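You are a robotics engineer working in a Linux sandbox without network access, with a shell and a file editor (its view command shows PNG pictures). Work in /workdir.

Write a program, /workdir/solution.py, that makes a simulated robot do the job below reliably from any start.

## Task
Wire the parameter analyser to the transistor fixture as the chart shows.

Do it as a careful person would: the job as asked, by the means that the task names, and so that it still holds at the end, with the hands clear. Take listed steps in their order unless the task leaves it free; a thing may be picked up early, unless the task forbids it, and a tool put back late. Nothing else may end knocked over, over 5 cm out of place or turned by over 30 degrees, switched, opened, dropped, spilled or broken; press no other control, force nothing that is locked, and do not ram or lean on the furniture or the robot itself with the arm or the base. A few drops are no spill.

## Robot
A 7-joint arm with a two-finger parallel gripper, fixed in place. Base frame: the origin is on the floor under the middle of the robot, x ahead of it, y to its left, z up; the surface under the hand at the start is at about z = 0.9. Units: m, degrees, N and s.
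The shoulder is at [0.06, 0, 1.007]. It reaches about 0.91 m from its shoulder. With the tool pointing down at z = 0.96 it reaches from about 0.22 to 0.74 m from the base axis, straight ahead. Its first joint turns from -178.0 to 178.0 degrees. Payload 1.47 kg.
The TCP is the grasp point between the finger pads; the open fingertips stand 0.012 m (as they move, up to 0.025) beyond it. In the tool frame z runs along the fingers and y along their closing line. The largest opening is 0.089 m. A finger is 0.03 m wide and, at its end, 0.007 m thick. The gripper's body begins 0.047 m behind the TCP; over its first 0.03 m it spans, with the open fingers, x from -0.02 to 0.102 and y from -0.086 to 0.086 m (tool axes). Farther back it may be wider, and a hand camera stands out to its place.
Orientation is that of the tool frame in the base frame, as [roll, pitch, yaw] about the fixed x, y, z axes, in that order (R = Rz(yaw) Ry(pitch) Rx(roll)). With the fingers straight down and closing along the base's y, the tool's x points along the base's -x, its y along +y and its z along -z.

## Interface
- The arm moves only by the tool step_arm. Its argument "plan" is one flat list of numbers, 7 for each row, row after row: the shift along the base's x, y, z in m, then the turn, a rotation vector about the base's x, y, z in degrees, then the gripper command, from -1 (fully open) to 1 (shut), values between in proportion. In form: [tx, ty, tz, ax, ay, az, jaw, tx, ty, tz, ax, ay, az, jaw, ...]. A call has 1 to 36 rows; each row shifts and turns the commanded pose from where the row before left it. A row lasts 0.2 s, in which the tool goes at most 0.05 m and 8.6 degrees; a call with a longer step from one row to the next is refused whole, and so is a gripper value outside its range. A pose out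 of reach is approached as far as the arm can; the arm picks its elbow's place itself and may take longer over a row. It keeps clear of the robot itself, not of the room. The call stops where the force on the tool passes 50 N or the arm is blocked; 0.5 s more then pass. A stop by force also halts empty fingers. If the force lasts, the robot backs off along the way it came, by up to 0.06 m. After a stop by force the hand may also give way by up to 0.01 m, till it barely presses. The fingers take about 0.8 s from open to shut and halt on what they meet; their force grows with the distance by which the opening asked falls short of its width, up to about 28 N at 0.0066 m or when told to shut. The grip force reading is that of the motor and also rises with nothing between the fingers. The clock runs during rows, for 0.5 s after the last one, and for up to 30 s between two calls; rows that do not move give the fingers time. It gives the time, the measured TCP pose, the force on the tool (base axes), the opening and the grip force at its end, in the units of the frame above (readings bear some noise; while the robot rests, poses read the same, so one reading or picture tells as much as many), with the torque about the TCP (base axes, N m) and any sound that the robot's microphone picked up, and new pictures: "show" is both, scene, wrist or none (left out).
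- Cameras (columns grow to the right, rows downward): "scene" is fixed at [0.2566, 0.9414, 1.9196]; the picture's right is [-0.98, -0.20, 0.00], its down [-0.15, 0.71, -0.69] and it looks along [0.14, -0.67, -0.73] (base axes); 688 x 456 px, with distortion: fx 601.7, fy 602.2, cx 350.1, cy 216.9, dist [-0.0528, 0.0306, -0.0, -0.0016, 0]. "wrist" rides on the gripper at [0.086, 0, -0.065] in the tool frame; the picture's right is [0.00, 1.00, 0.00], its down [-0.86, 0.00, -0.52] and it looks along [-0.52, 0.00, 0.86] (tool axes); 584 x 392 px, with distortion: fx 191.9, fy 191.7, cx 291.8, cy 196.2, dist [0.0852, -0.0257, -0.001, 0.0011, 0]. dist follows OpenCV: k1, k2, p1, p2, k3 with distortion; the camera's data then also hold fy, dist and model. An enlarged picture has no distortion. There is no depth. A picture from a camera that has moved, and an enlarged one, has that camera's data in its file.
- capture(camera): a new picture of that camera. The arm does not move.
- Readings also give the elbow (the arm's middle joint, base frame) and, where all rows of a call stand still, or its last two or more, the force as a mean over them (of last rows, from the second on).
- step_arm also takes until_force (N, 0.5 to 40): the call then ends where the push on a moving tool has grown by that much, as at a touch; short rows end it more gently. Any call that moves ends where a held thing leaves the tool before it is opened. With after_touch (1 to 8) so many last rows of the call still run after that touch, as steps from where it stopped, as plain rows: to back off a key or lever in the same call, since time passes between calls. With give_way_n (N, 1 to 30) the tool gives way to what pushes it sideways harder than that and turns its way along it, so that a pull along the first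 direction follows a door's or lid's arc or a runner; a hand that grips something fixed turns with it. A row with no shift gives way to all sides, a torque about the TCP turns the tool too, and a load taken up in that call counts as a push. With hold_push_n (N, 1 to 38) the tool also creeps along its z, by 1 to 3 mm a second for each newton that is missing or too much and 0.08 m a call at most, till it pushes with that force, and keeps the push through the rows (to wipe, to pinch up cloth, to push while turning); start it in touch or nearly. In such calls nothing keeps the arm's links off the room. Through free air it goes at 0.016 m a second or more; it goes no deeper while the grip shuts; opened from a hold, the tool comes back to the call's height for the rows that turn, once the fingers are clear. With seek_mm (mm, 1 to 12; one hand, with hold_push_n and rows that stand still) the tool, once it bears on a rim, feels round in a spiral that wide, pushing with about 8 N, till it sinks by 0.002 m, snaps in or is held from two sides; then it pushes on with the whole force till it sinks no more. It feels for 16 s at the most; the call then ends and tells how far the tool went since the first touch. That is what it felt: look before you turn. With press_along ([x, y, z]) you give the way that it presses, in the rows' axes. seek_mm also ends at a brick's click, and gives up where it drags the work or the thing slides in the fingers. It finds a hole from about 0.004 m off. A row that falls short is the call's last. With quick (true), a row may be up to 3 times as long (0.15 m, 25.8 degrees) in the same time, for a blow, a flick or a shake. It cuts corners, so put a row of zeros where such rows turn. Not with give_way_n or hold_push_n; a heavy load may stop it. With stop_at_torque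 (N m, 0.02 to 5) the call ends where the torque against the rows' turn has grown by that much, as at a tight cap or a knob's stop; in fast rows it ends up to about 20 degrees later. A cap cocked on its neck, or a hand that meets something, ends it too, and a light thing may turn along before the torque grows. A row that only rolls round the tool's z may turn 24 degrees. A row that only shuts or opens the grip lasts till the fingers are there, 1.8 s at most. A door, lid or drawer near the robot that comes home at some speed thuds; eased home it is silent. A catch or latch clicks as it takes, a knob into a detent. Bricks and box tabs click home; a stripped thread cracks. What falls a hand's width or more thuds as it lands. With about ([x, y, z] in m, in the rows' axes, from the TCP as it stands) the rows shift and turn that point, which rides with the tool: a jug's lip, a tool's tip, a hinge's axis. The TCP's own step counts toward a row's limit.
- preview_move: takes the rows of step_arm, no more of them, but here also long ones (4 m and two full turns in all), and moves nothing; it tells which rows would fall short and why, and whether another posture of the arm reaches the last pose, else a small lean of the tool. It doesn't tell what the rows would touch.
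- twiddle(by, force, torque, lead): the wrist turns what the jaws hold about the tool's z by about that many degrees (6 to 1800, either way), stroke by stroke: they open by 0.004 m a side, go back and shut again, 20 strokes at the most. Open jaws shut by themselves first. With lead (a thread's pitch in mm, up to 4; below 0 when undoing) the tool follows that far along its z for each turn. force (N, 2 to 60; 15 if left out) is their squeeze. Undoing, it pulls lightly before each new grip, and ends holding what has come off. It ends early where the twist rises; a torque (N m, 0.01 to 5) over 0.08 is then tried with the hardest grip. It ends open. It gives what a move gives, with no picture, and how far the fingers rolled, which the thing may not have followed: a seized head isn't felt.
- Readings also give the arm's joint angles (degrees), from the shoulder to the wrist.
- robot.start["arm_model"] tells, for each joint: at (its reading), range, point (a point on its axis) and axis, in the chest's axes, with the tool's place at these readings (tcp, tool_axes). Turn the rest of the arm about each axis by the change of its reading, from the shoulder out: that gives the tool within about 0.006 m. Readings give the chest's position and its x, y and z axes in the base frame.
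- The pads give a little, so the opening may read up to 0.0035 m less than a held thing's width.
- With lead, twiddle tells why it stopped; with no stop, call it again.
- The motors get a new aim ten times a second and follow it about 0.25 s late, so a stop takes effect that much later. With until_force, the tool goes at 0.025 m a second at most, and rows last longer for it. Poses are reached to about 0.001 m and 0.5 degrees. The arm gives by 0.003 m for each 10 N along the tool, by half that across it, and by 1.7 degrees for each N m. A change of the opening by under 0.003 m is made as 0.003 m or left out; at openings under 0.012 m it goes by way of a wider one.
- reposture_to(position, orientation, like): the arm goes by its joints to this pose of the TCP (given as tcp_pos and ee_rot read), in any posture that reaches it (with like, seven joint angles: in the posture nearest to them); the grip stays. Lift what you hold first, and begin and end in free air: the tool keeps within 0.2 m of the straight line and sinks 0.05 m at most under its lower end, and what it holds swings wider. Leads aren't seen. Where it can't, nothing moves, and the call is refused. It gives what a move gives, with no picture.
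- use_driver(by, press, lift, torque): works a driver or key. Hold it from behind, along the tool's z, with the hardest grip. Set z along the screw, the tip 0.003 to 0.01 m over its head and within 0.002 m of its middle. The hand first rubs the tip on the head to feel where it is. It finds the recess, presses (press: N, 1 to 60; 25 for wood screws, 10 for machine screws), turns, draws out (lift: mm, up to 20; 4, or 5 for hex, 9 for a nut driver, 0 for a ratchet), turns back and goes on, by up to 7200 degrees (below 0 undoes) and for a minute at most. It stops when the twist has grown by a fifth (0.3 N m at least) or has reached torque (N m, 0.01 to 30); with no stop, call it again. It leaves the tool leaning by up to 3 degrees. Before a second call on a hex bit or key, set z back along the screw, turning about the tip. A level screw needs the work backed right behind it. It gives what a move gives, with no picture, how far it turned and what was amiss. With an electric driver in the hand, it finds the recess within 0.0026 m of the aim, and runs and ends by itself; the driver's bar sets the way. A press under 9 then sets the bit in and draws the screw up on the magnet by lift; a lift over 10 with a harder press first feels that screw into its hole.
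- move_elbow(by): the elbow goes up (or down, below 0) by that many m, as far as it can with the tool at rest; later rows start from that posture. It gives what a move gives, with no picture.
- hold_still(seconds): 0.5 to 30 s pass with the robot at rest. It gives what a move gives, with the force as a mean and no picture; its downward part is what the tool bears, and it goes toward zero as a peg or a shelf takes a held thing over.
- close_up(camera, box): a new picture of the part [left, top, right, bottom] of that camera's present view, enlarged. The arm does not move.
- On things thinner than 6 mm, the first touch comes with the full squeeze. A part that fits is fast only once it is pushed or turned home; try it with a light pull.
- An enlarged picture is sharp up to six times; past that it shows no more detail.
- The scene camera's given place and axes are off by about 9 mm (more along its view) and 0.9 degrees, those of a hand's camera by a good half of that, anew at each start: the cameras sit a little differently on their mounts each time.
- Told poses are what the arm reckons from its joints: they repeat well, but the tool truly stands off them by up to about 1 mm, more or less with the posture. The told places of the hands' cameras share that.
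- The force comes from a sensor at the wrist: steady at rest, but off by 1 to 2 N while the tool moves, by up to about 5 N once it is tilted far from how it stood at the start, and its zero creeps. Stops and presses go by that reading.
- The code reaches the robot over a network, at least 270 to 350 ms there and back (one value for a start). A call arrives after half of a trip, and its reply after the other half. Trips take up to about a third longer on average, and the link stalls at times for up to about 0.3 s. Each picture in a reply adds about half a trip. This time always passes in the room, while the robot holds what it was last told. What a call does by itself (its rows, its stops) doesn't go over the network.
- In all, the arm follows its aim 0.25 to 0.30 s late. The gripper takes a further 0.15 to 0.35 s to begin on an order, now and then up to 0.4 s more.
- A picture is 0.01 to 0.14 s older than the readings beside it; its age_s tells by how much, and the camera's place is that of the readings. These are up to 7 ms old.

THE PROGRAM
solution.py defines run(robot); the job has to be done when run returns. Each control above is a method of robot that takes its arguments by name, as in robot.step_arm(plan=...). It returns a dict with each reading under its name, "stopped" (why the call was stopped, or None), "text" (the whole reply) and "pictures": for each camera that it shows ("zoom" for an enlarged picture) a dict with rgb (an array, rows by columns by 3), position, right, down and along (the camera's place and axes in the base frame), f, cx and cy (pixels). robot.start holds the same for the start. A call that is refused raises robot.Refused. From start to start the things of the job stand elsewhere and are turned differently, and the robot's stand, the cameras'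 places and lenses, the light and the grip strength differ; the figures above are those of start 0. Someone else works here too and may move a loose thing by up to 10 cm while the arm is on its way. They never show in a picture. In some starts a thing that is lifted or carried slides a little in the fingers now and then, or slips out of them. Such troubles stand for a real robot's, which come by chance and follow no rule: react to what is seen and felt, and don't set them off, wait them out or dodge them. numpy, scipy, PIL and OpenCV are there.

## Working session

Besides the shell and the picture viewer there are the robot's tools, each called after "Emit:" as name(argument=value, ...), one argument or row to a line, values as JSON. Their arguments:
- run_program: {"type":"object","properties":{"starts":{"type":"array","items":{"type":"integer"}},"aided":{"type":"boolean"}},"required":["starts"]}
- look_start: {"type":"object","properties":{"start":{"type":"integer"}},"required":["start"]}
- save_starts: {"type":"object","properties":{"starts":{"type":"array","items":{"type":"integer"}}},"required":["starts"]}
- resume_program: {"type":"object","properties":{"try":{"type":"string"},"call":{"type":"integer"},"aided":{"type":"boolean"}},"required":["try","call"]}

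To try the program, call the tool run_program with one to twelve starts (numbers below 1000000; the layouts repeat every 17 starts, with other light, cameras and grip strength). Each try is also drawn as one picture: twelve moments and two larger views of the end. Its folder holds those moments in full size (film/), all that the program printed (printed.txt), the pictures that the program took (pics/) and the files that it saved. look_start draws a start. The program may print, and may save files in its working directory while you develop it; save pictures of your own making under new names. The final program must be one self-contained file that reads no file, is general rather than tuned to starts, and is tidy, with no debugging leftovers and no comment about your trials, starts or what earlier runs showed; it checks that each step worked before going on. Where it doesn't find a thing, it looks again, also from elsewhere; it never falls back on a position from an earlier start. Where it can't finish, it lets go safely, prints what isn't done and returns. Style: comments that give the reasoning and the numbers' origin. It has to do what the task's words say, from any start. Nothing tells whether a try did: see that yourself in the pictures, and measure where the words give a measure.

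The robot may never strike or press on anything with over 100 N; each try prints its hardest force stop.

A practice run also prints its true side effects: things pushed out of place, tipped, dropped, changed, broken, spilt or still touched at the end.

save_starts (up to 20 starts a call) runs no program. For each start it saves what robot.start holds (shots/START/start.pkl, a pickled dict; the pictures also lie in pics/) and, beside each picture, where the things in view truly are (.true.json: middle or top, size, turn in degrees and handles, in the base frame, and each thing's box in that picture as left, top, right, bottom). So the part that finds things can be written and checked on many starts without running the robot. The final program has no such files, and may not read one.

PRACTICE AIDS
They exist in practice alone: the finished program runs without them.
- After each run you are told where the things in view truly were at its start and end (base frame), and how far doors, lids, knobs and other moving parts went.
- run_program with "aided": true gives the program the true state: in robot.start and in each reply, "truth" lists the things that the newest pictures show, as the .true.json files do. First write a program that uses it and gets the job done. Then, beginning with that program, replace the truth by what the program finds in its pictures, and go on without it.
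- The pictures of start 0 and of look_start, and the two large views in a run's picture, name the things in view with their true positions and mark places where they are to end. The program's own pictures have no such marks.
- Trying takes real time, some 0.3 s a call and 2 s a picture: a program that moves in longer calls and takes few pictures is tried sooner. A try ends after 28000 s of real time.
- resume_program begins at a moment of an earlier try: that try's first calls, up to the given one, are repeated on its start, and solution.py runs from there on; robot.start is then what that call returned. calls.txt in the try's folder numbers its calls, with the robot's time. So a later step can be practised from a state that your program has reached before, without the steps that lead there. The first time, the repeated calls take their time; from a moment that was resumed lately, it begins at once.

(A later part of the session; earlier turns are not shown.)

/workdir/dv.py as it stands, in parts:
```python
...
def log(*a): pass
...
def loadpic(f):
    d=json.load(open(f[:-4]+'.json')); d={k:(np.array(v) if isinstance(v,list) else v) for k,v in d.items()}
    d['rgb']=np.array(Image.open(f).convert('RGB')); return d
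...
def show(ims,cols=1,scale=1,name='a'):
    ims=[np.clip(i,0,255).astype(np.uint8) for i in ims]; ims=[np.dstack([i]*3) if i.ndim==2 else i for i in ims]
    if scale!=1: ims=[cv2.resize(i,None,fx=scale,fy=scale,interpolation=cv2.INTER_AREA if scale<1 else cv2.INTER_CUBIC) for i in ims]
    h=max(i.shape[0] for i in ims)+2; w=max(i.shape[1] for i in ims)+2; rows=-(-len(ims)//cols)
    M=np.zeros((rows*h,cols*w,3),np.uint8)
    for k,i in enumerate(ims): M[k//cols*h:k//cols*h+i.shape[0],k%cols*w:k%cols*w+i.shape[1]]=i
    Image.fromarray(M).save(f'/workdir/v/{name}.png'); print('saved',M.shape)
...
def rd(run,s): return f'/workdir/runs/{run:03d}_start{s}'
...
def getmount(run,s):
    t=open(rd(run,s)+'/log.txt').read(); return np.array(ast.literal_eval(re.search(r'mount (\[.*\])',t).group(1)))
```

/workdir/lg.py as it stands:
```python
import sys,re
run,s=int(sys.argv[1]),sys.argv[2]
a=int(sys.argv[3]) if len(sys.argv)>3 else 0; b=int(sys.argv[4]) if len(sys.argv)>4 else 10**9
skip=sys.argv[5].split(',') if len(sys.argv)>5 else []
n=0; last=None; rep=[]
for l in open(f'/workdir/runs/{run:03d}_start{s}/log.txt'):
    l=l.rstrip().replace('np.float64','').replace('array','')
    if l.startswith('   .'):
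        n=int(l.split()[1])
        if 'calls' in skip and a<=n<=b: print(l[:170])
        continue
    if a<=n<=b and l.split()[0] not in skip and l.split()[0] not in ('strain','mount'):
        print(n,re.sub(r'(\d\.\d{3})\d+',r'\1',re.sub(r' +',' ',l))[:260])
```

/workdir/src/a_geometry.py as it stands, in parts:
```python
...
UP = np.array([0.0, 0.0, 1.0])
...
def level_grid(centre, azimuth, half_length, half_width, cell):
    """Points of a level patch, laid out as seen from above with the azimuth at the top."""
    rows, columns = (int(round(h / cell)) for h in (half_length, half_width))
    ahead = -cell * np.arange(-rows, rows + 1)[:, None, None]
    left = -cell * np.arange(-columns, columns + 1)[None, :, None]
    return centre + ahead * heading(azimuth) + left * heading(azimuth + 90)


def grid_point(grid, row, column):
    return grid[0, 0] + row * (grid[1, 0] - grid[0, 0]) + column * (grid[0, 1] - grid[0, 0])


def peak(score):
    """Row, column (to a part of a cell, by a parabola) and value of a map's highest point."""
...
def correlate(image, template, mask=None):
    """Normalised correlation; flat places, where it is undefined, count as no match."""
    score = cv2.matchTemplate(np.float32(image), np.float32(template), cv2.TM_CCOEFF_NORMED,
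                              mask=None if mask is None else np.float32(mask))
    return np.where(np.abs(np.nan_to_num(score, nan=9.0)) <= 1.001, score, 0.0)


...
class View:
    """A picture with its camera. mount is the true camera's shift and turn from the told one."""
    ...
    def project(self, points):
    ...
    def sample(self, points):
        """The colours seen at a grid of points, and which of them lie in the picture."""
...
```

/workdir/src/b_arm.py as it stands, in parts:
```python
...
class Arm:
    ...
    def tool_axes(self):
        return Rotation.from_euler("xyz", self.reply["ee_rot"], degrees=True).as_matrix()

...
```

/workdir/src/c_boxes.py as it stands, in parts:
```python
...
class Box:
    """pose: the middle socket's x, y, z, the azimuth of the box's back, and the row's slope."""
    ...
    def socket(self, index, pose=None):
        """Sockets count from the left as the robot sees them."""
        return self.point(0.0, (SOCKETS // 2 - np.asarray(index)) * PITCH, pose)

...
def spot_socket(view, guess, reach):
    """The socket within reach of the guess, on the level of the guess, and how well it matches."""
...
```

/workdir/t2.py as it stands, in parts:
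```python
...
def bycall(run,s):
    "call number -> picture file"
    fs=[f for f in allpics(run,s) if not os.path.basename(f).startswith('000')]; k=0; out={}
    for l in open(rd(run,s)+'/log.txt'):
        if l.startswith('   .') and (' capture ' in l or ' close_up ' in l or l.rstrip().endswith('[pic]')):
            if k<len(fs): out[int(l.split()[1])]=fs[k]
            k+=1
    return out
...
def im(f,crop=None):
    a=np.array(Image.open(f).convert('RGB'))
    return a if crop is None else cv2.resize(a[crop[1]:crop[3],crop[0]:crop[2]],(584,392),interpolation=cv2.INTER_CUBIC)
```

```bash
cd /workdir && python3 lg.py 33 37 448 600 "stands,landed,width" | cut -c1-330 | head -40; python3 lg.py 33 41 397 720 "stands,landed,width" | cut -c1-300 | head -70
```

```text
448 ===== black fixture 6
453 rough [(([ 0.481 , -0.454, 0.906]), (-90.9), 0.88), (([ 0.201, -0.028, 0.906]), (177.6), 0.57), (([0.277, 0.086, 0.906]), (-5.4), 0.54), (([ 0.277, -0.023, 0.906]), (9.1), 0.53)]
456 close [(([ 0.482, -0.448, 0.908]), (-90.9), 0.88)]
456 others [('black', ([ 0.481, -0.407, 0.908]), (93.6), 0.52)]
456 relocate to [ 0.526 -0.401 0.900] swing 0.0 failures 0
456 take [ 0.482 -0.448 0.900] az -91 tilt 0 roll 0 open 0.022 crowding 0.0
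465 ===== black fixture 6
470 rough [(([ 0.527 , -0.407, 0.906]), (-79.4), 0.85), (([ 0.203 , -0.027, 0.906]), (177.6), 0.54), (([0.278 , 0.088, 0.906]), (-5.4), 0.53), (([ 0.277, -0.022, 0.906]), (7.6), 0.51)]
473 close [(([ 0.527, -0.403, 0.908]), (-79.4), 0.81)]
473 others [('black', ([ 0.517, -0.361, 0.908]), (106.6), 0.54)]
473 relocate to [ 0.489 -0.387 0.900] swing 0.0 failures 0
473 take [ 0.527 -0.403 0.900] az -79 tilt 15 roll 0 open 0.022 crowding 0.0
482 ===== black fixture 6
487 rough [(([ 0.488, -0.393 , 0.906]), (-77.9), 0.82), (([ 0.201, -0.028, 0.906]), (177.6), 0.57), (([0.278, 0.087, 0.906]), (-6.9), 0.53), (([ 0.277, -0.024 , 0.906]), (9.1), 0.52)]
490 close [(([ 0.488, -0.389, 0.908]), (-74.9), 0.81)]
490 others [('black', ([ 0.476, -0.347, 0.908]), (109.1), 0.54)]
490 relocate to [ 0.527 -0.377 0.900] swing -1.000 failures 1
490 take [ 0.488 -0.389 0.900] az -75 tilt 15 roll 0 open 0.022 crowding 0.0
499 ===== black fixture 6
504 rough [(([ 0.527, -0.381, 0.906]), (-69.4), 0.83), (([ 0.201, -0.028, 0.906]), (177.6), 0.56), (([0.278, 0.087, 0.906]), (-5.4), 0.53), (([ 0.277, -0.024 , 0.906]), (9.1), 0.51)]
507 close [(([ 0.527, -0.377, 0.908]), (-66.4), 0.77)]
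507 others [('black', ([ 0.509, -0.338, 0.908]), (116.6), 0.55)]
507 relocate to [ 0.487 -0.385 0.900] swing -9.500 failures 0
507 take [ 0.527 -0.377 0.900] az -66 tilt 15 roll 0 open 0.022 crowding 0.0
516 ===== black fixture 6
521 rough [(([ 0.487, -0.389, 0.906]), (-74.9), 0.82), (([ 0.201, -0.028, 0.906]), (177.6), 0.56), (([0.278, 0.087, 0.906]), (-5.4), 0.52), (([ 0.277, -0.024 , 0.906]), (9.1), 0.51)]
524 close [(([ 0.487, -0.385 , 0.908]), (-74.9), 0.84)]
524 others []
524 relocate to [ 0.527 -0.375 0.900] swing -0.999 failures 1
524 take [ 0.487 -0.385 0.900] az -75 tilt 50 roll 0 open 0.022 crowding 0.0
533 ===== black fixture 6
538 rough [(([ 0.529 , -0.381, 0.906]), (-67.9), 0.83), (([ 0.202, -0.027, 0.906]), (177.6), 0.56), (([0.279, 0.087, 0.906]), (-5.4), 0.53), (([0.212, 0.005 , 0.906]), (-179.4), 0.51)]
541 close [(([ 0.528, -0.377, 0.908]), (-66.4), 0.79)]
541 others [('black', ([ 0.511 , -0.338, 0.908]), (116.6), 0.55)]
541 relocate to [ 0.489 -0.387 0.900] swing -9.500 failures 1
541 take [ 0.528 -0.377 0.900] az -66 tilt 15 roll 0 open 0.022 crowding 0.0
550 ===== black fixture 6
555 rough [(([ 0.489, -0.391, 0.906]), (-76.4), 0.82), (([ 0.201, -0.028, 0.906]), (177.6), 0.56), (([0.278, 0.087, 0.906]), (-5.4), 0.54), (([ 0.277, -0.024 , 0.906]), (9.1), 0.51)]
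558 close [(([ 0.490, -0.387, 0.908]), (-74.9), 0.82)]
558 others [('black', ([ 0.477, -0.346, 0.908]), (109.6), 0.54)]
397 ===== black analyser 5
402 rough [(([ 0.364, -0.201, 0.907]), (-89.3), 0.92), (([0.353, 0.460, 0.907]), (95.2), 0.84), (([0.357, 0.437, 0.907]), (-74.8), 0.55), (([ 0.208, -0.018, 0.907]), (179.2), 0.54)]
405 close [(([0.353, 0.455, 0.908]), (92.2), 0.85)]
405 others [('black', ([0.358 , 0.413, 0.908]), (-80.3), 0.57)]
405 relocate to [0.393 0.455 0.900] swing 0.0 failures 0
405 take [0.353 0.455 0.900] az 92 tilt 15 roll 0 open 0.022 crowding 0.0
414 ===== black analyser 5
419 rough [(([ 0.364, -0.201, 0.907]), (-89.3), 0.92), (([0.394, 0.46 , 0.907]), (92.2), 0.89), (([0.211, 0.016, 0.907]), (-177.8), 0.55), (([ 0.209, -0.017 , 0.907]), (179.2), 0.54)]
422 close [(([0.394, 0.455, 0.908]), (92.2), 0.83)]
422 others [('black', ([0.397, 0.413, 0.908]), (-84.8), 0.54)]
422 relocate to [0.435 0.455 0.900] swing 0.0 failures 0
422 take [0.394 0.455 0.900] az 92 tilt 15 roll 0 open 0.022 crowding 0.0
431 ===== black analyser 5
436 rough [(([ 0.364, -0.197, 0.907]), (-87.8), 0.91), (([0.436, 0.460, 0.907]), (90.7), 0.88), (([ 0.210, -0.016, 0.907]), (179.2), 0.54), (([0.212 , 0.016, 0.907]), (-177.8), 0.54)]
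439 close [(([0.435, 0.457, 0.908]), (92.2), 0.83)]
439 others [('black', ([0.438, 0.414, 0.908]), (-84.8), 0.54)]
439 relocate to [0.395 0.456 0.900] swing 0.0 failures 0
439 take [0.435 0.457 0.900] az 92 tilt 15 roll 0 open 0.022 crowding 0.0
448 ===== black analyser 5
453 rough [(([ 0.364, -0.198, 0.907]), (-87.8), 0.91), (([0.395, 0.462 , 0.907]), (97.7), 0.84), (([ 0.209, -0.018, 0.907]), (179.2), 0.55), (([0.212, 0.014, 0.907]), (-177.8), 0.52)]
456 close [(([0.395, 0.457, 0.908]), (96.2), 0.86)]
456 others [('black', ([0.401, 0.416, 0.908]), (-79.3), 0.55)]
456 relocate to [0.435 0.457 0.900] swing 0.0 failures 1
456 take [0.395 0.457 0.900] az 96 tilt 15 roll 0 open 0.022 crowding 0.0
465 ===== black analyser 5
470 rough [(([ 0.364, -0.196, 0.907]), (-87.8), 0.9), (([0.435, 0.460, 0.907]), (95.2), 0.87), (([0.437, 0.439, 0.907]), (-87.8), 0.7), (([0.211, 0.017, 0.907]), (-177.8), 0.55)]
473 close [(([0.435, 0.457, 0.908]), (95.2), 0.85)]
473 others [('black', ([0.440, 0.414, 0.908]), (-81.8), 0.55)]
473 relocate to [0.395 0.456 0.900] swing 0.0 failures 1
473 take [0.435 0.457 0.900] az 95 tilt 15 roll 0 open 0.022 crowding 0.0
482 ===== black analyser 5
487 rough [(([ 0.363, -0.198, 0.907]), (-89.3), 0.93), (([0.395, 0.461, 0.907]), (97.7), 0.87), (([ 0.209, -0.017 , 0.907]), (179.2), 0.56), (([0.211, 0.016 , 0.907]), (-177.8), 0.55)]
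490 close [(([0.395, 0.457, 0.908]), (97.7), 0.88)]
490 others [('black', ([0.402, 0.416, 0.908]), (-77.8), 0.54)]
490 relocate to [0.435 0.457 0.900] swing 0.0 failures 2
495 cord grasp [0.404 0.397 0.900] -77.403 cost 0.048 28
495 take [0.404 0.397 0.900] az -77 tilt 0 roll 0 open 0.013 crowding 0.0
504 ===== black analyser 5
509 rough [(([ 0.375, -0.081, 0.907]), (-99.3), 0.92), (([ 0.210, -0.014, 0.907]), (179.2), 0.54), (([0.279 , 0.103, 0.907]), (-7.8), 0.52), (([ 0.278 , -0.009, 0.907]), (9.2), 0.51)]
512 close [(([ 0.375, -0.081, 0.908]), (-97.8), 0.9)]
512 others []
512 take [ 0.375 -0.081 0.900] az -98 tilt 50 roll 0 open 0.022 crowding 0.8
516 tip [12.088 -0. 49.262]
518 hover score 0.95 off -0.2
520 touch -1.0
531 push seated 4.4:2(1) 6.6:3(1) 7.6:4(1) 8.5:6(2) 8.9:7(0) 9.5:10(2) 12.9:9(1)
533 ===== black fixture 6
538 rough [(([ 0.210, -0.016, 0.907]), (179.2), 0.55), (([0.211, 0.016 , 0.907]), (-177.8), 0.55), (([0.547, 0.285, 0.907]), (-59.3), 0.53), (([0.278 , 0.013, 0.907]), (-7.8), 0.51)]
538 close []
539 close []
540 close []
546 rough [(([0.548, 0.285, 0.907]), (-56.3), 0.55), (([ 0.278, -0.095, 0.907]), (-6.3), 0.54)]
546 close []
550 close []
556 rough [(([0.277, 0.092, 0.907]), (7.7), 0.63), (([0.432, 0.547, 0.907]), (-64.8), 0.59), (([0.277, 0.186, 0.907]), (7.7), 0.59), (([0.278, 0.214 , 0.907]), (-7.8), 0.57)]
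556 close []
560 close []
564 close []
569 TROUBLE there is no room to pinch the black cord
570 ===== black fixture 6
575 rough [(([ 0.209, -0.017, 0.907]), (179.2), 0.56), (([0.212 , 0.016 , 0.907]), (-177.8), 0.55), (([0.278, 0.105, 0.907]), (-6.3), 0.53), (([0.544, 0.289, 0.907]), (-60.8), 0.51)]
575 close []
576 close []
577 close []
583 rough [(([0.548, 0.284, 0.907]), (-57.8), 0.55), (([ 0.278, -0.095, 0.907]), (-6.3), 0.54)]
583 close []
587 close []
593 rough [(([0.279, 0.095, 0.907]), (9.2), 0.63), (([0.278, 0.215, 0.907]), (-6.3), 0.61), (([0.432, 0.548, 0.907]), (-64.8), 0.6), (([0.277, 0.188, 0.907]), (6.7), 0.54)]
593 close []
597 close []
```

```bash
cd /workdir && for a in "39 160 253" "39 344 417" "39 709 792" "47 98 177" "47 542 612"; do set -- $a; echo "--- $a"; python3 lg.py 33 $1 $2 $3 "stands,rough" | cut -c1-190 | head -24; done; python3 -c "
from t2 import *
L=[]
for s,a,b_ in ((39,160,253),(39,344,417),(39,709,792),(47,98,177),(47,542,612)):
    b=bycall(33,s); ks=[k for k in b if a<k<b_]
    print(s,ks)
"
```

```text
--- 39 160 253
160 ===== yellow fixture 5
168 close []
172 close []
176 close []
182 measured analyser [ 0.625 0.179 0.969 -0.079 0.000] 0.839
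189 close [(([ 0.531, -0.398, 0.907]), (-98.6), 0.93)]
189 others []
189 take [ 0.531 -0.398 0.899] az -69 tilt 50 roll 0 open 0.034 crowding 6.9
191 landed 0.4
193 width 0.013
193 tip [ 8.601 -0. 51.216]
195 hover score 0.96 off -0.7
197 touch 4.6
204 push missed 0.0:3(1) 0.1:6(2) 0.1:8(1) 0.2:12(2)
211 push missed 0.2:3(2) 0.2:7(2) 0.4:8(1) 0.3:12(2)
218 push missed 0.3:3(1) 0.3:7(2) 0.3:8(1) 0.4:12(2)
225 push missed 0.3:3(1) 0.2:7(2) 0.3:9(3) 0.4:12(2)
232 push missed 0.4:5(1) 0.4:6(1) 0.4:9(3) 0.5:12(2)
239 push missed 0.6:3(1) 0.6:6(2) 0.7:9(3) 0.6:12(1)
246 push missed 0.7:3(1) 0.5:6(2) 0.7:10(2) 0.7:12(2)
252 TROUBLE the plug did not go into the fixture: missed
253 ===== yellow fixture 5
--- 39 344 417
344 ===== green fixture 1
352 close [(([ 0.422, -0.385, 0.907]), (-91.6), 0.95)]
352 others []
352 take [ 0.422 -0.385 0.899] az -92 tilt 50 roll 0 open 0.022 crowding 1.1
354 landed 1.2
356 width 0.013
356 tip [11.793 -0. 49.391]
358 hover score 0.31 off 3.0
360 touch 0.4
363 swept -0.04
364 hover score 0.33 off 3.3
367 swept 0.022
368 hover score 0.33 off 3.2
374 push missed 0.3:4(1) 0.4:8(2) 0.4:13(4)
380 push missed 0.6:3(1) 0.6:9(4) 0.9:11(3)
386 push missed 0.2:4(1) 0.3:9(4) 0.4:11(3)
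392 push missed 0.1:4(1) 0.2:8(1) 0.3:10(2)
398 push missed 0.0:6(2) 0.1:8(1) 0.2:13(4)
404 push missed 0.1:3(1) 0.2:8(4) 0.1:10(3)
410 push missed 0.3:3(2) 0.3:9(3) 0.4:11(2)
416 TROUBLE the plug did not go into the fixture: missed
417 ===== green fixture 1
--- 39 709 792
709 ===== black fixture 6
717 close []
721 close [(([0.489, 0.335, 0.907]), (-1.6), 0.8)]
721 others []
721 take [0.489 0.335 0.899] az -2 tilt 50 roll 0 open 0.022 crowding 0.0
723 landed 0.7
725 width 0.013
725 tip [11.788 0. 49.428]
728 hover score 0.78 off -0.9
730 touch -0.6
733 swept -0.04
734 hover score 0.72 off -1.1
737 swept 0.022
738 hover score 0.73 off -1.1
745 push missed -0.2:3(2) -0.1:8(4) -0.1:10(2) 0.1:14(2)
752 push missed -0.3:3(2) -0.3:7(2) -0.5:10(2) -0.2:14(2)
759 push missed -0.3:3(1) -0.2:8(4) -0.3:10(2) -0.2:14(2)
766 push missed -0.2:5(2) -0.1:7(1) -0.1:10(2) 0.0:14(2)
772 push missed -0.4:3(2) -0.3:8(4) -0.1:11(3)
779 push missed -0.1:3(1) 0.0:7(1) -0.1:10(2) 0.0:14(1)
785 push missed -0.2:5(3) -0.1:7(1) -0.1:12(4)
791 TROUBLE the plug did not go into the fixture: missed
792 ===== black fixture 6
--- 47 98 177
98 ===== yellow fixture 5
106 close []
110 close []
114 close [(([ 0.420, -0.362, 0.908]), (-91.8), 0.96)]
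114 others [('red', ([ 0.355, -0.393, 0.908]), (-88.8), 0.77), ('black', ([ 0.465, -0.359, 0.908]), (-86.3), 0.83)]
114 take [ 0.420 -0.362 0.900] az -92 tilt 50 roll 0 open 0.022 crowding 0.0
116 landed 0.4
118 width 0.012
118 tip [12.656 0. 49.781]
120 hover score 0.93 off -0.6
122 touch -0.8
129 push missed -0.1:3(1) 0.0:8(3) 0.0:10(1) 0.1:14(3)
136 push missed -0.1:3(1) 0.0:7(1) 0.1:10(2) 0.1:14(3)
143 push missed 2.7:3(2) 4.3:4(2) 4.7:8(3) 4.9:11(3)
150 push missed 0.1:3(1) 0.1:7(3) 0.2:10(2) 0.1:14(3)
157 push missed 0.0:4(1) 0.0:8(3) 0.1:10(3) -0.1:14(3)
163 push missed 0.0:3(1) 0.0:8(3) 0.1:10(2)
170 push missed -0.2:3(1) 0.0:7(2) 0.0:10(2) 0.1:13(0)
176 TROUBLE the plug did not go into the fixture: missed
177 ===== yellow fixture 5
--- 47 542 612
542 ===== red fixture 2
550 close [(([ 0.355, -0.393, 0.908]), (-87.3), 0.97)]
550 others []
550 take [ 0.355 -0.393 0.900] az -87 tilt 50 roll 0 open 0.022 crowding 0.0
552 landed 0.7
554 width 0.013
554 tip [12.486 0. 49.319]
556 hover score 0.73 off -0.8
558 touch -0.7
561 swept -0.04
562 hover score 0.41 off 2.8
565 swept 0.022
566 hover score 0.1 off -0.9
571 push missed 1.1:5(4) 1.3:10(6)
577 push missed 0.2:5(2) 0.1:9(3) 0.2:14(5)
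582 push missed 0.2:4(1) 0.2:11(6)
587 push missed 0.2:5(3) 0.3:11(6)
593 push missed 0.2:4(2) 0.3:9(2) 0.3:13(5)
599 push missed 0.1:6(3) 0.2:10(3) 0.0:12(2)
605 push missed 0.0:4(2) 0.2:9(4) 0.3:12(3)
611 TROUBLE the plug did not go into the fixture: missed
612 ===== red fixture 2
39 [163, 164, 165, 168, 172, 176, 180, 182, 184, 185, 186, 189, 193, 195, 247]
39 [347, 348, 349, 352, 356, 358, 364, 368, 411]
39 [712, 713, 714, 717, 721, 725, 728, 734, 738, 786]
47 [101, 102, 103, 106, 110, 114, 118, 120, 171]
47 [545, 546, 547, 550, 554, 556, 562, 566, 606]
```

```bash
cd /workdir && python3 -c "
from t2 import *
L=[]
for s,ks in ((39,(189,193,195,247)),(39,(352,356,368,411)),(39,(721,725,738,786)),(47,(114,118,120,171)),(47,(550,554,566,606))):
    b=bycall(33,s)
    L+=[im(b[k]) for k in ks]
show(L,4,0.75)
"
```

```text
saved (1480, 1760, 3)
```

View /workdir/v/a.png

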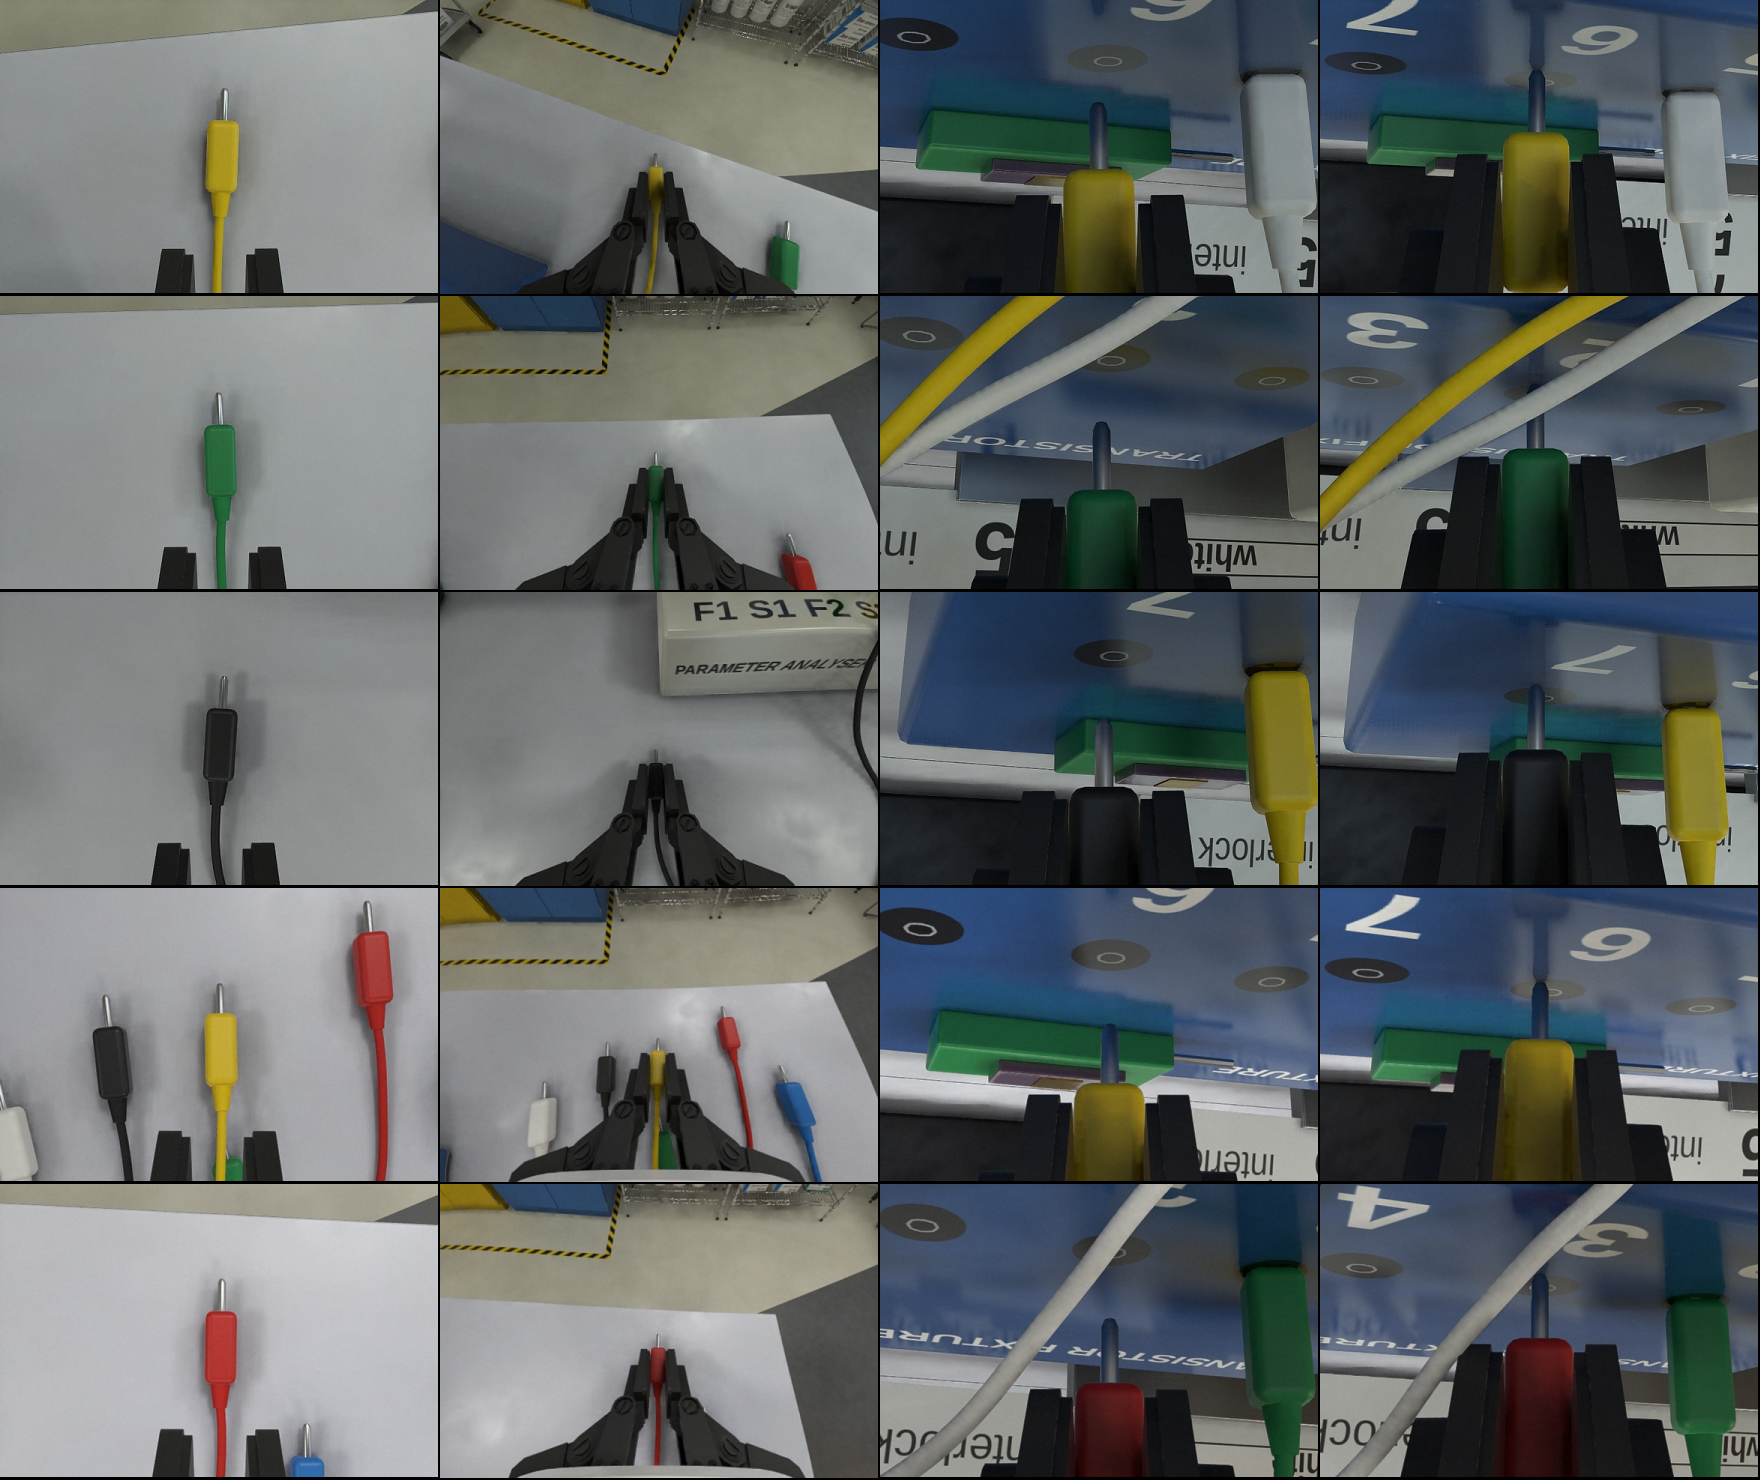

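```bash
cd /workdir && cat > t16.py <<'EOF'
from t2 import *
import re
def hovers(run,s):
    b=bycall(run,s); m=getmount(run,s); n=0; tip=None; out=[]; cur=None
    t=open(rd(run,s)+'/log.txt').read()
    bx=ast.literal_eval(re.search(r'boxes (\[\[.*\]\])',t).group(1)); boxes={'analyser':Box('analyser',.07,bx[0]),'fixture':Box('fixture',.055,bx[1])}
    for l in t.split('\n'):
        w=l.split()
        if not w: continue
        if w[0]=='.': n=int(w[1]); continue
        num=lambda: np.array([float(x) for x in re.findall(r'-?\d+\.\d*(?:e-?\d+)?',l)])
        if w[0]=='=====' and w[1]!='slide': col,box,idx=w[1],w[2],int(w[3]); cur=None
        if w[0]=='measured': boxes[w[1]].pose=num()[:5]
        if w[0]=='take': take=l
        if w[0]=='width': width=float(w[1])
        if w[0]=='tip': tip=num()/1000
        if w[0]=='hover' and cur is None:
            cur=dict(s=s,n=n,col=col,box=box,idx=idx,tip=tip,view=View(loadpic(b[n]),m),socket=boxes[box].socket(idx),score=float(w[2]),off=float(w[4]),push=[],width=width,take=take,sweeps=0); out.append(cur)
        if w[0]=='touch' and cur: cur['touch']=float(w[1])
        if w[0]=='swept' and cur: cur['sweeps']+=1
        if w[0]=='push' and cur: cur['push'].append(l[5:])
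    return out
if __name__=='__main__':
    L=[]
    for s,n in ((39,195),(39,358),(39,728),(47,120),(47,556),(39,None)):
        h=[h for h in hovers(33,s) if h['n']==n or n is None][0]; v=h['view']; a=v.rgb.copy()
        a=np.clip(a*1.5,0,255).astype(np.uint8)
        for p,c in ((v.tcp+v.tool_axes@h['tip'],(255,0,0)),(h['socket'],(0,255,0))):
            u=v.project(p); cv2.drawMarker(a,tuple(np.int32(np.rint(u))),c,cv2.MARKER_CROSS,14,1)
        L.append(a[20:300,150:440])
    show(L,3,2)
EOF
python3 t16.py
```

```text
saved (1124, 1746, 3)
```

View /workdir/v/a.png

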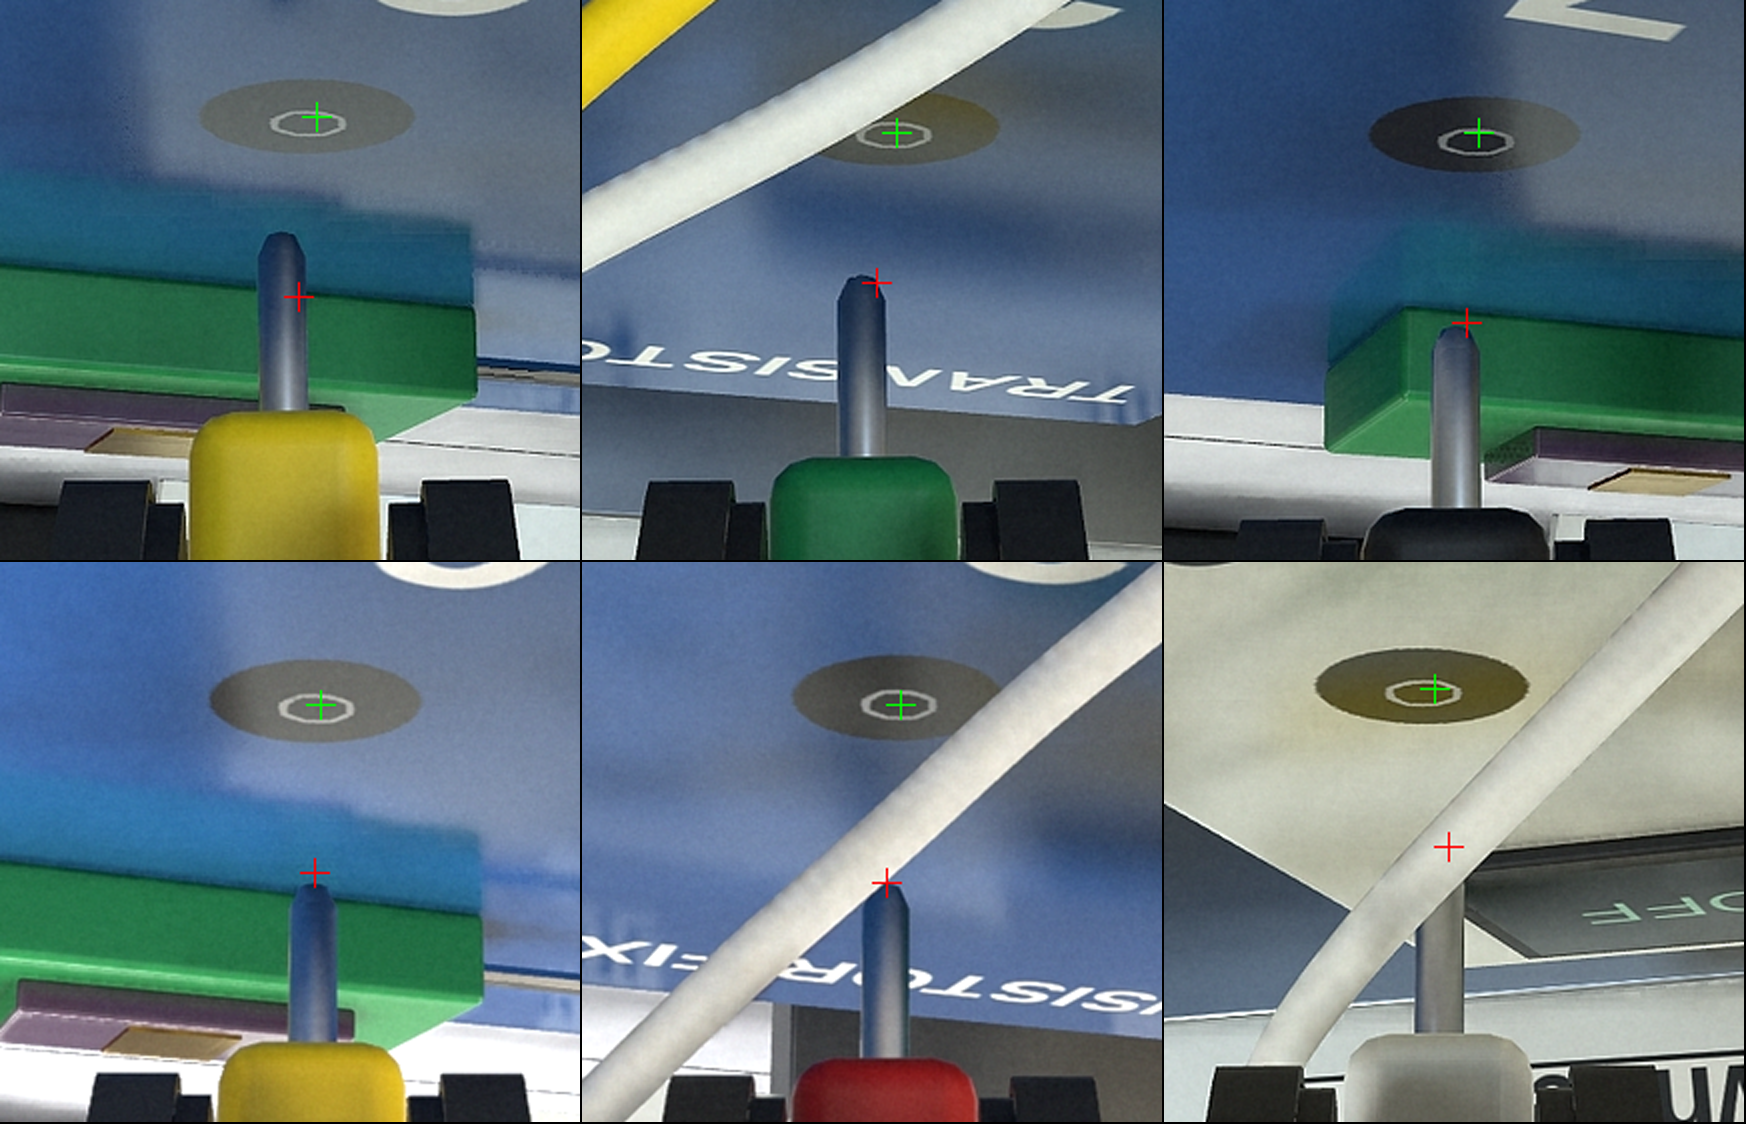

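```bash
cd /workdir && cat > t17.py <<'EOF'
from t16 import *
import pickle
H=[h for s in (34,35,36,37,38,39,40,41,42,44,47,48) for h in hovers(33,s)]
pickle.dump(H,open('v/hov.pkl','wb'))
print(len(H), sum(h['sweeps']>0 for h in H))
L=[]
for h in H:
    if h['sweeps']:
        v=h['view']; u=np.int32(v.project(h['socket'])); a=np.clip(v.rgb*1.3,0,255).astype(np.uint8)[0:260,u[0]-170:u[0]+170].copy()
        cv2.putText(a,f"{h['s']}@{h['n']} {''.join(p[1] for p in h['push'])}",(3,250),0,0.7,(255,0,0),2); L.append(a)
show(L,7,0.72)
import collections
print(collections.Counter((h['sweeps']>0,''.join(p[:2] for p in h['push'])) for h in H))
EOF
python3 t17.py
```

```text
146 39
saved (1134, 1729, 3)
Counter({(False, 'se'): 87, (True, 'se'): 26, (False, 'stse'): 17, (True, 'stse'): 10, (True, 'mimimimimimimi'): 3, (False, 'mimimimimimimi'): 2, (False, 'mise'): 1})
```

View /workdir/v/a.png

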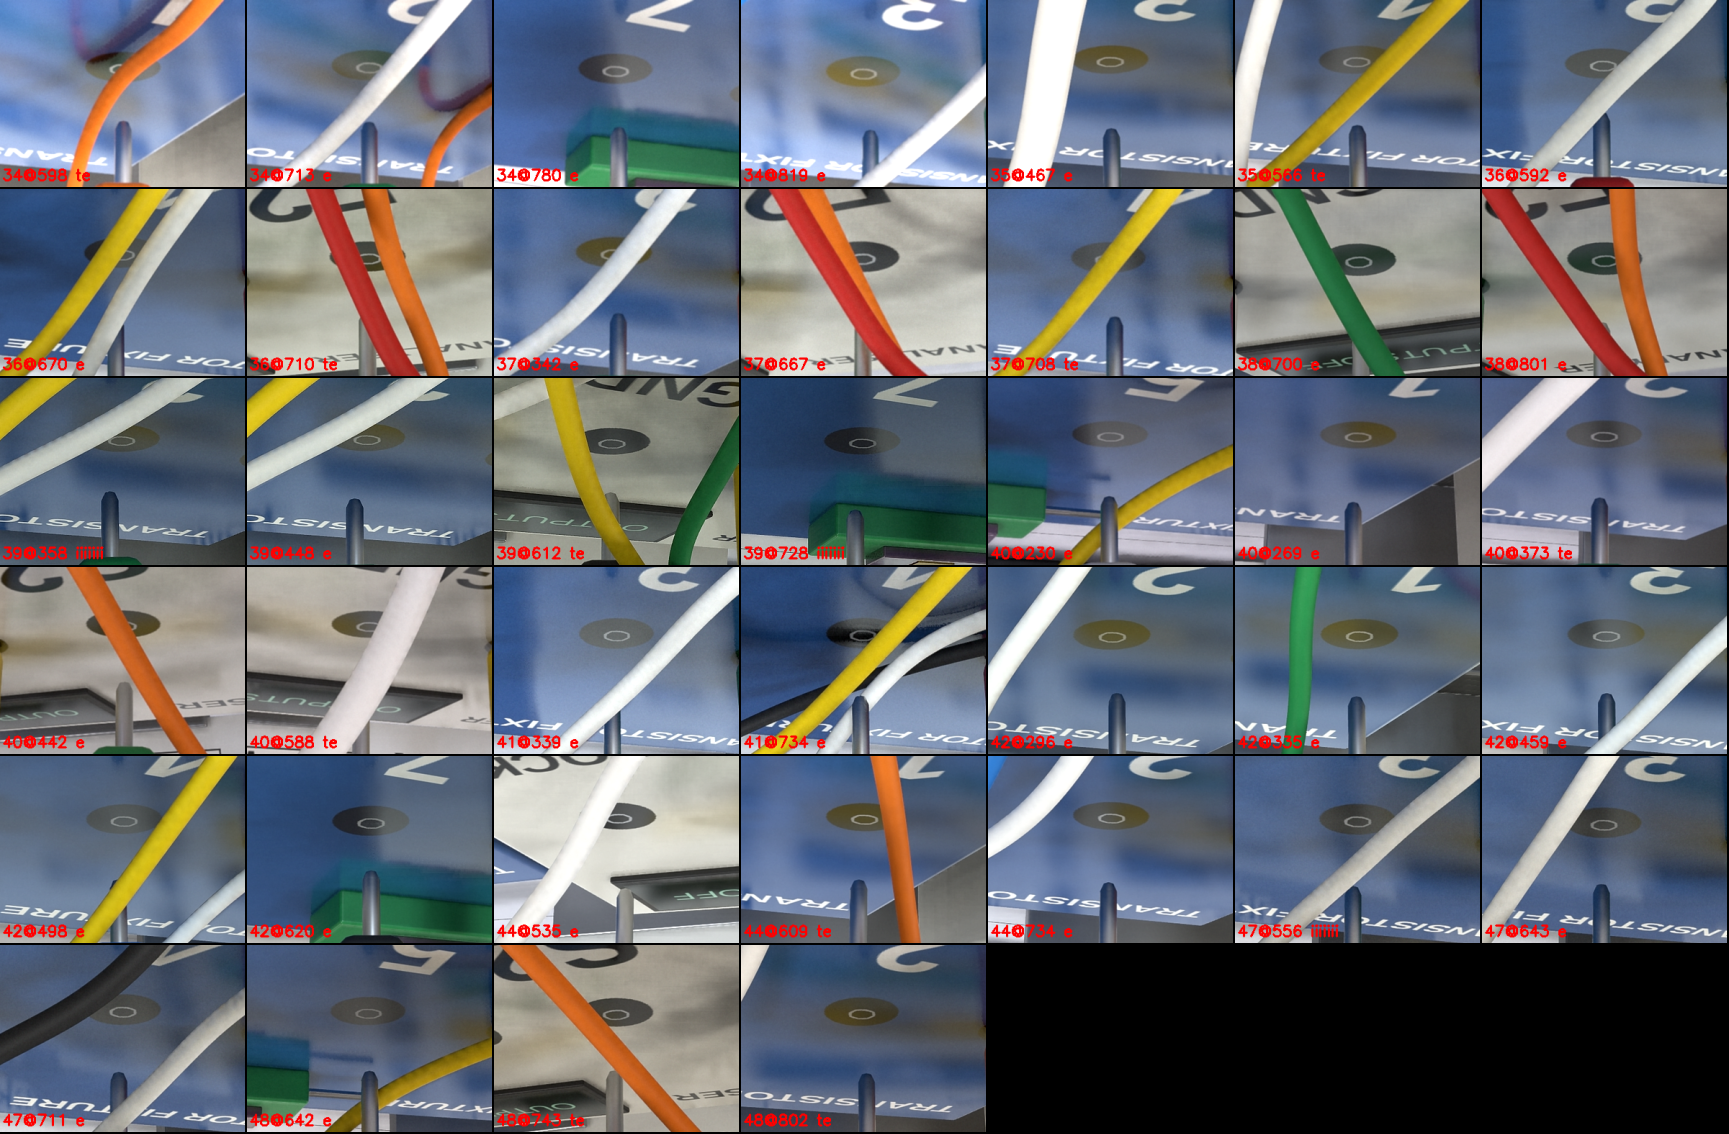

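```bash
cd /workdir && cat > t18.py <<'EOF'
from t16 import *
import pickle
H=pickle.load(open('v/hov.pkl','rb'))
def ring(view,guess,reach=0.003,R=0.0027):
    cell=0.0002; n=int(0.0045/cell)
    grid=level_grid(guess+UP*0.0005,0,reach+n*cell,reach+n*cell,cell)
    radius=cell*np.hypot(*np.mgrid[-n:n+1,-n:n+1])
    t=np.exp(-((radius-R)/0.0005)**2)
    sc=np.pad(correlate(view.sample(grid)[0].min(-1),t,radius<n*cell),n)
    r,c,s=peak(sc); return grid_point(grid,r,c)-UP*0.0005,s
def middle(view):
    ys=np.arange(-0.022,0.02201,0.0001); zs=np.linspace(0.010,0.022,20)
    P=np.stack(np.broadcast_arrays(0.015,ys[None],zs[:,None]),-1)
    g=view.sample(view.tcp+P@view.tool_axes.T)[0].mean(-1)
    e=np.abs(np.gradient(cv2.GaussianBlur(np.log(g+10),(0,0),1.5),axis=1)).mean(0)
    e-=e.mean(); c=np.convolve(e,e); k=len(ys)-1
    return (np.argmax(c[k-60:k+61])-60)*0.00005
rows=[]
for h in H:
    v=h['view']; ac=v.tool_axes[:,1]; al=np.cross(ac,UP)
    e=v.tcp+v.tool_axes@h['tip']-h['socket']-UP*0.014
    p,s=ring(v,h['socket']); q,s2=spot_socket(v,h['socket'],0.004)
    rows.append((h['s'],h['n'],e@ac*1e3,e@al*1e3,e[2]*1e3,(p-h['socket'])@ac*1e3,(p-h['socket'])@al*1e3,s,(q-h['socket'])@ac*1e3,s2,middle(v)*1e3,h['box']=='fixture',h['push'][0][:2]=='se'))
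R=np.array(rows); np.set_printoptions(precision=2)
print('pose err mean',R[:,2:5].mean(0),'sd',R[:,2:5].std(0),'max',np.abs(R[:,2:5]).max(0))
g=R[:,9]>0.85; print('ring-disc',(R[g,5]-R[g,8]).mean(),(R[g,5]-R[g,8]).std(),'ring score',np.percentile(R[g,7],[0,10,50]))
print('poor:',R[~g][:,[0,1,5,7,8,9]].round(2).tolist())
for s in np.unique(R[:,0]):
    k=R[:,0]==s; kk=k&(R[:,7]>0.6)
    print(int(s),'mid',np.median(R[k,10]).round(2),R[k,10].std().round(2),'off A',R[kk&(R[:,11]==0),5].round(1),'F',R[kk&(R[:,11]==1),5].round(1))
EOF
python3 t18.py
```

```text
pose err mean [-0.05  0.14 -0.24] sd [0.96 0.84 0.64] max [2.27 1.93 1.73]
ring-disc 0.024247748639397628 0.11580730849539715 ring score [0.79 0.84 0.89]
poor: [[34.0, 598.0, -0.02, 0.31, -4.35, 0.28], [34.0, 713.0, -0.19, 0.29, -4.26, 0.43], [34.0, 780.0, -0.26, 0.75, -0.86, 0.78], [34.0, 819.0, 0.02, 0.79, -0.09, 0.82], [35.0, 467.0, -0.2, 0.88, 0.23, 0.47], [35.0, 566.0, -0.32, 0.72, -3.2, 0.5], [36.0, 592.0, -0.45, 0.48, -3.24, 0.53], [36.0, 670.0, -0.67, 0.19, -2.68, 0.2], [36.0, 710.0, -0.51, 0.62, -3.79, 0.37], [37.0, 342.0, 2.62, 0.27, -3.79, 0.17], [37.0, 667.0, -0.54, 0.51, -0.52, 0.55], [37.0, 708.0, -0.72, 0.11, -0.22, 0.19], [38.0, 700.0, 0.11, 0.88, -0.19, 0.83], [38.0, 801.0, 0.05, 0.8, -3.56, 0.6], [39.0, 358.0, -0.3, 0.24, 2.95, 0.31], [39.0, 448.0, -0.39, 0.47, 3.74, 0.34], [39.0, 612.0, -1.02, 0.88, -0.11, 0.75], [39.0, 728.0, -0.24, 0.74, -0.86, 0.78], [40.0, 230.0, -0.12, 0.87, -0.55, 0.74], [40.0, 269.0, -0.04, 0.79, 0.39, 0.79], [40.0, 373.0, -0.25, 0.83, -0.18, 0.85], [40.0, 442.0, 0.09, 0.43, -0.11, 0.54], [40.0, 588.0, 0.05, 0.3, -1.62, 0.54], [41.0, 339.0, -0.03, 0.86, -0.35, 0.79], [41.0, 734.0, -0.11, 0.7, -3.81, 0.48], [42.0, 296.0, 0.33, 0.87, 0.47, 0.8], [42.0, 335.0, 0.39, 0.87, 0.67,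 0.82], [42.0, 459.0, 0.32, 0.81, 0.17, 0.78], [42.0, 498.0, 0.18, 0.86, 0.02, 0.64], [42.0, 620.0, 0.31, 0.73, -0.24, 0.78], [44.0, 535.0, 0.31, 0.38, 0.29, 0.55], [44.0, 609.0, 0.18, 0.88, -3.38, 0.56], [44.0, 734.0, 0.03, 0.8, 0.22, 0.85], [47.0, 556.0, -0.12, 0.85, -0.81, 0.73], [47.0, 643.0, -0.17, 0.85, 1.07, 0.5], [47.0, 711.0, 0.0, 0.85, 0.0, 0.27], [48.0, 642.0, -0.33, 0.84, -0.14, 0.84], [48.0, 743.0, -0.16, 0.83, 0.77, 0.68], [48.0, 802.0, -0.48, 0.9, -0.46, 0.8]]
34 mid -0.25 0.02 off A [-0.   0.3  0.2  0.2  0.2  0.2] F [ 0.1 -0.2 -0.3  0. ]
35 mid -0.35 0.21 off A [ 0.   0.1 -0.3 -0.2 -0.4 -0.1 -0.1] F [ 0.  -0.2 -0.2 -0.2 -0.2 -0.2 -0.3]
36 mid -0.05 0.02 off A [-0.3 -0.3 -0.4 -0.5 -0.2 -0.2 -0.5] F [-0.4 -0.2 -0.5 -0.3 -0.2]
37 mid -0.7 0.02 off A [-0.3 -0.6 -0.5 -0.7 -0.5 -0.7] F [-0.9 -0.9 -0.6 -0.7]
38 mid -0.15 0.03 off A [ 0.1 -0.  -0.1  0.   0.1  0.1] F [-0.3 -0.3 -0.4 -0.4 -0.3 -0.5]
39 mid -0.85 1.69 off A [-0.8 -0.7 -0.8 -1. ] F [-0.6 -0.7 -0.5 -0.2]
40 mid -0.1 0.02 off A [0.2 0.2 0. ] F [ 0.1 -0.1 -0.  -0.3]
41 mid -0.25 0.0 off A [-0.2 -0.1 -0.3 -0.1 -0.3 -0.2 -0.5] F [-0.2 -0.1  0.1  0.1 -0.  -0.5 -0.1]
42 mid 0.1 0.67 off A [0.6 0.7 0.8 0.6 0.7 0.9 0.5] F [0.2 0.2 0.3 0.4 0.3 0.2 0.3]
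44 mid -0.4 0.02 off A [0.2 0.  0.1] F [-0.   0.2 -0.1  0.2  0. ]
47 mid -0.2 0.69 off A [-0.3 -0.2 -0.5 -0.2 -0.5 -0.5 -0.4] F [-0.4 -0.1 -0.2 -0.3 -0.2 -0.2 -0.1 -0.2  0. ]
48 mid -0.5 0.0 off A [-0.6 -0.1 -0.4 -0.2] F [-0.5 -0.5 -0.3 -0.5 -0.5]
```

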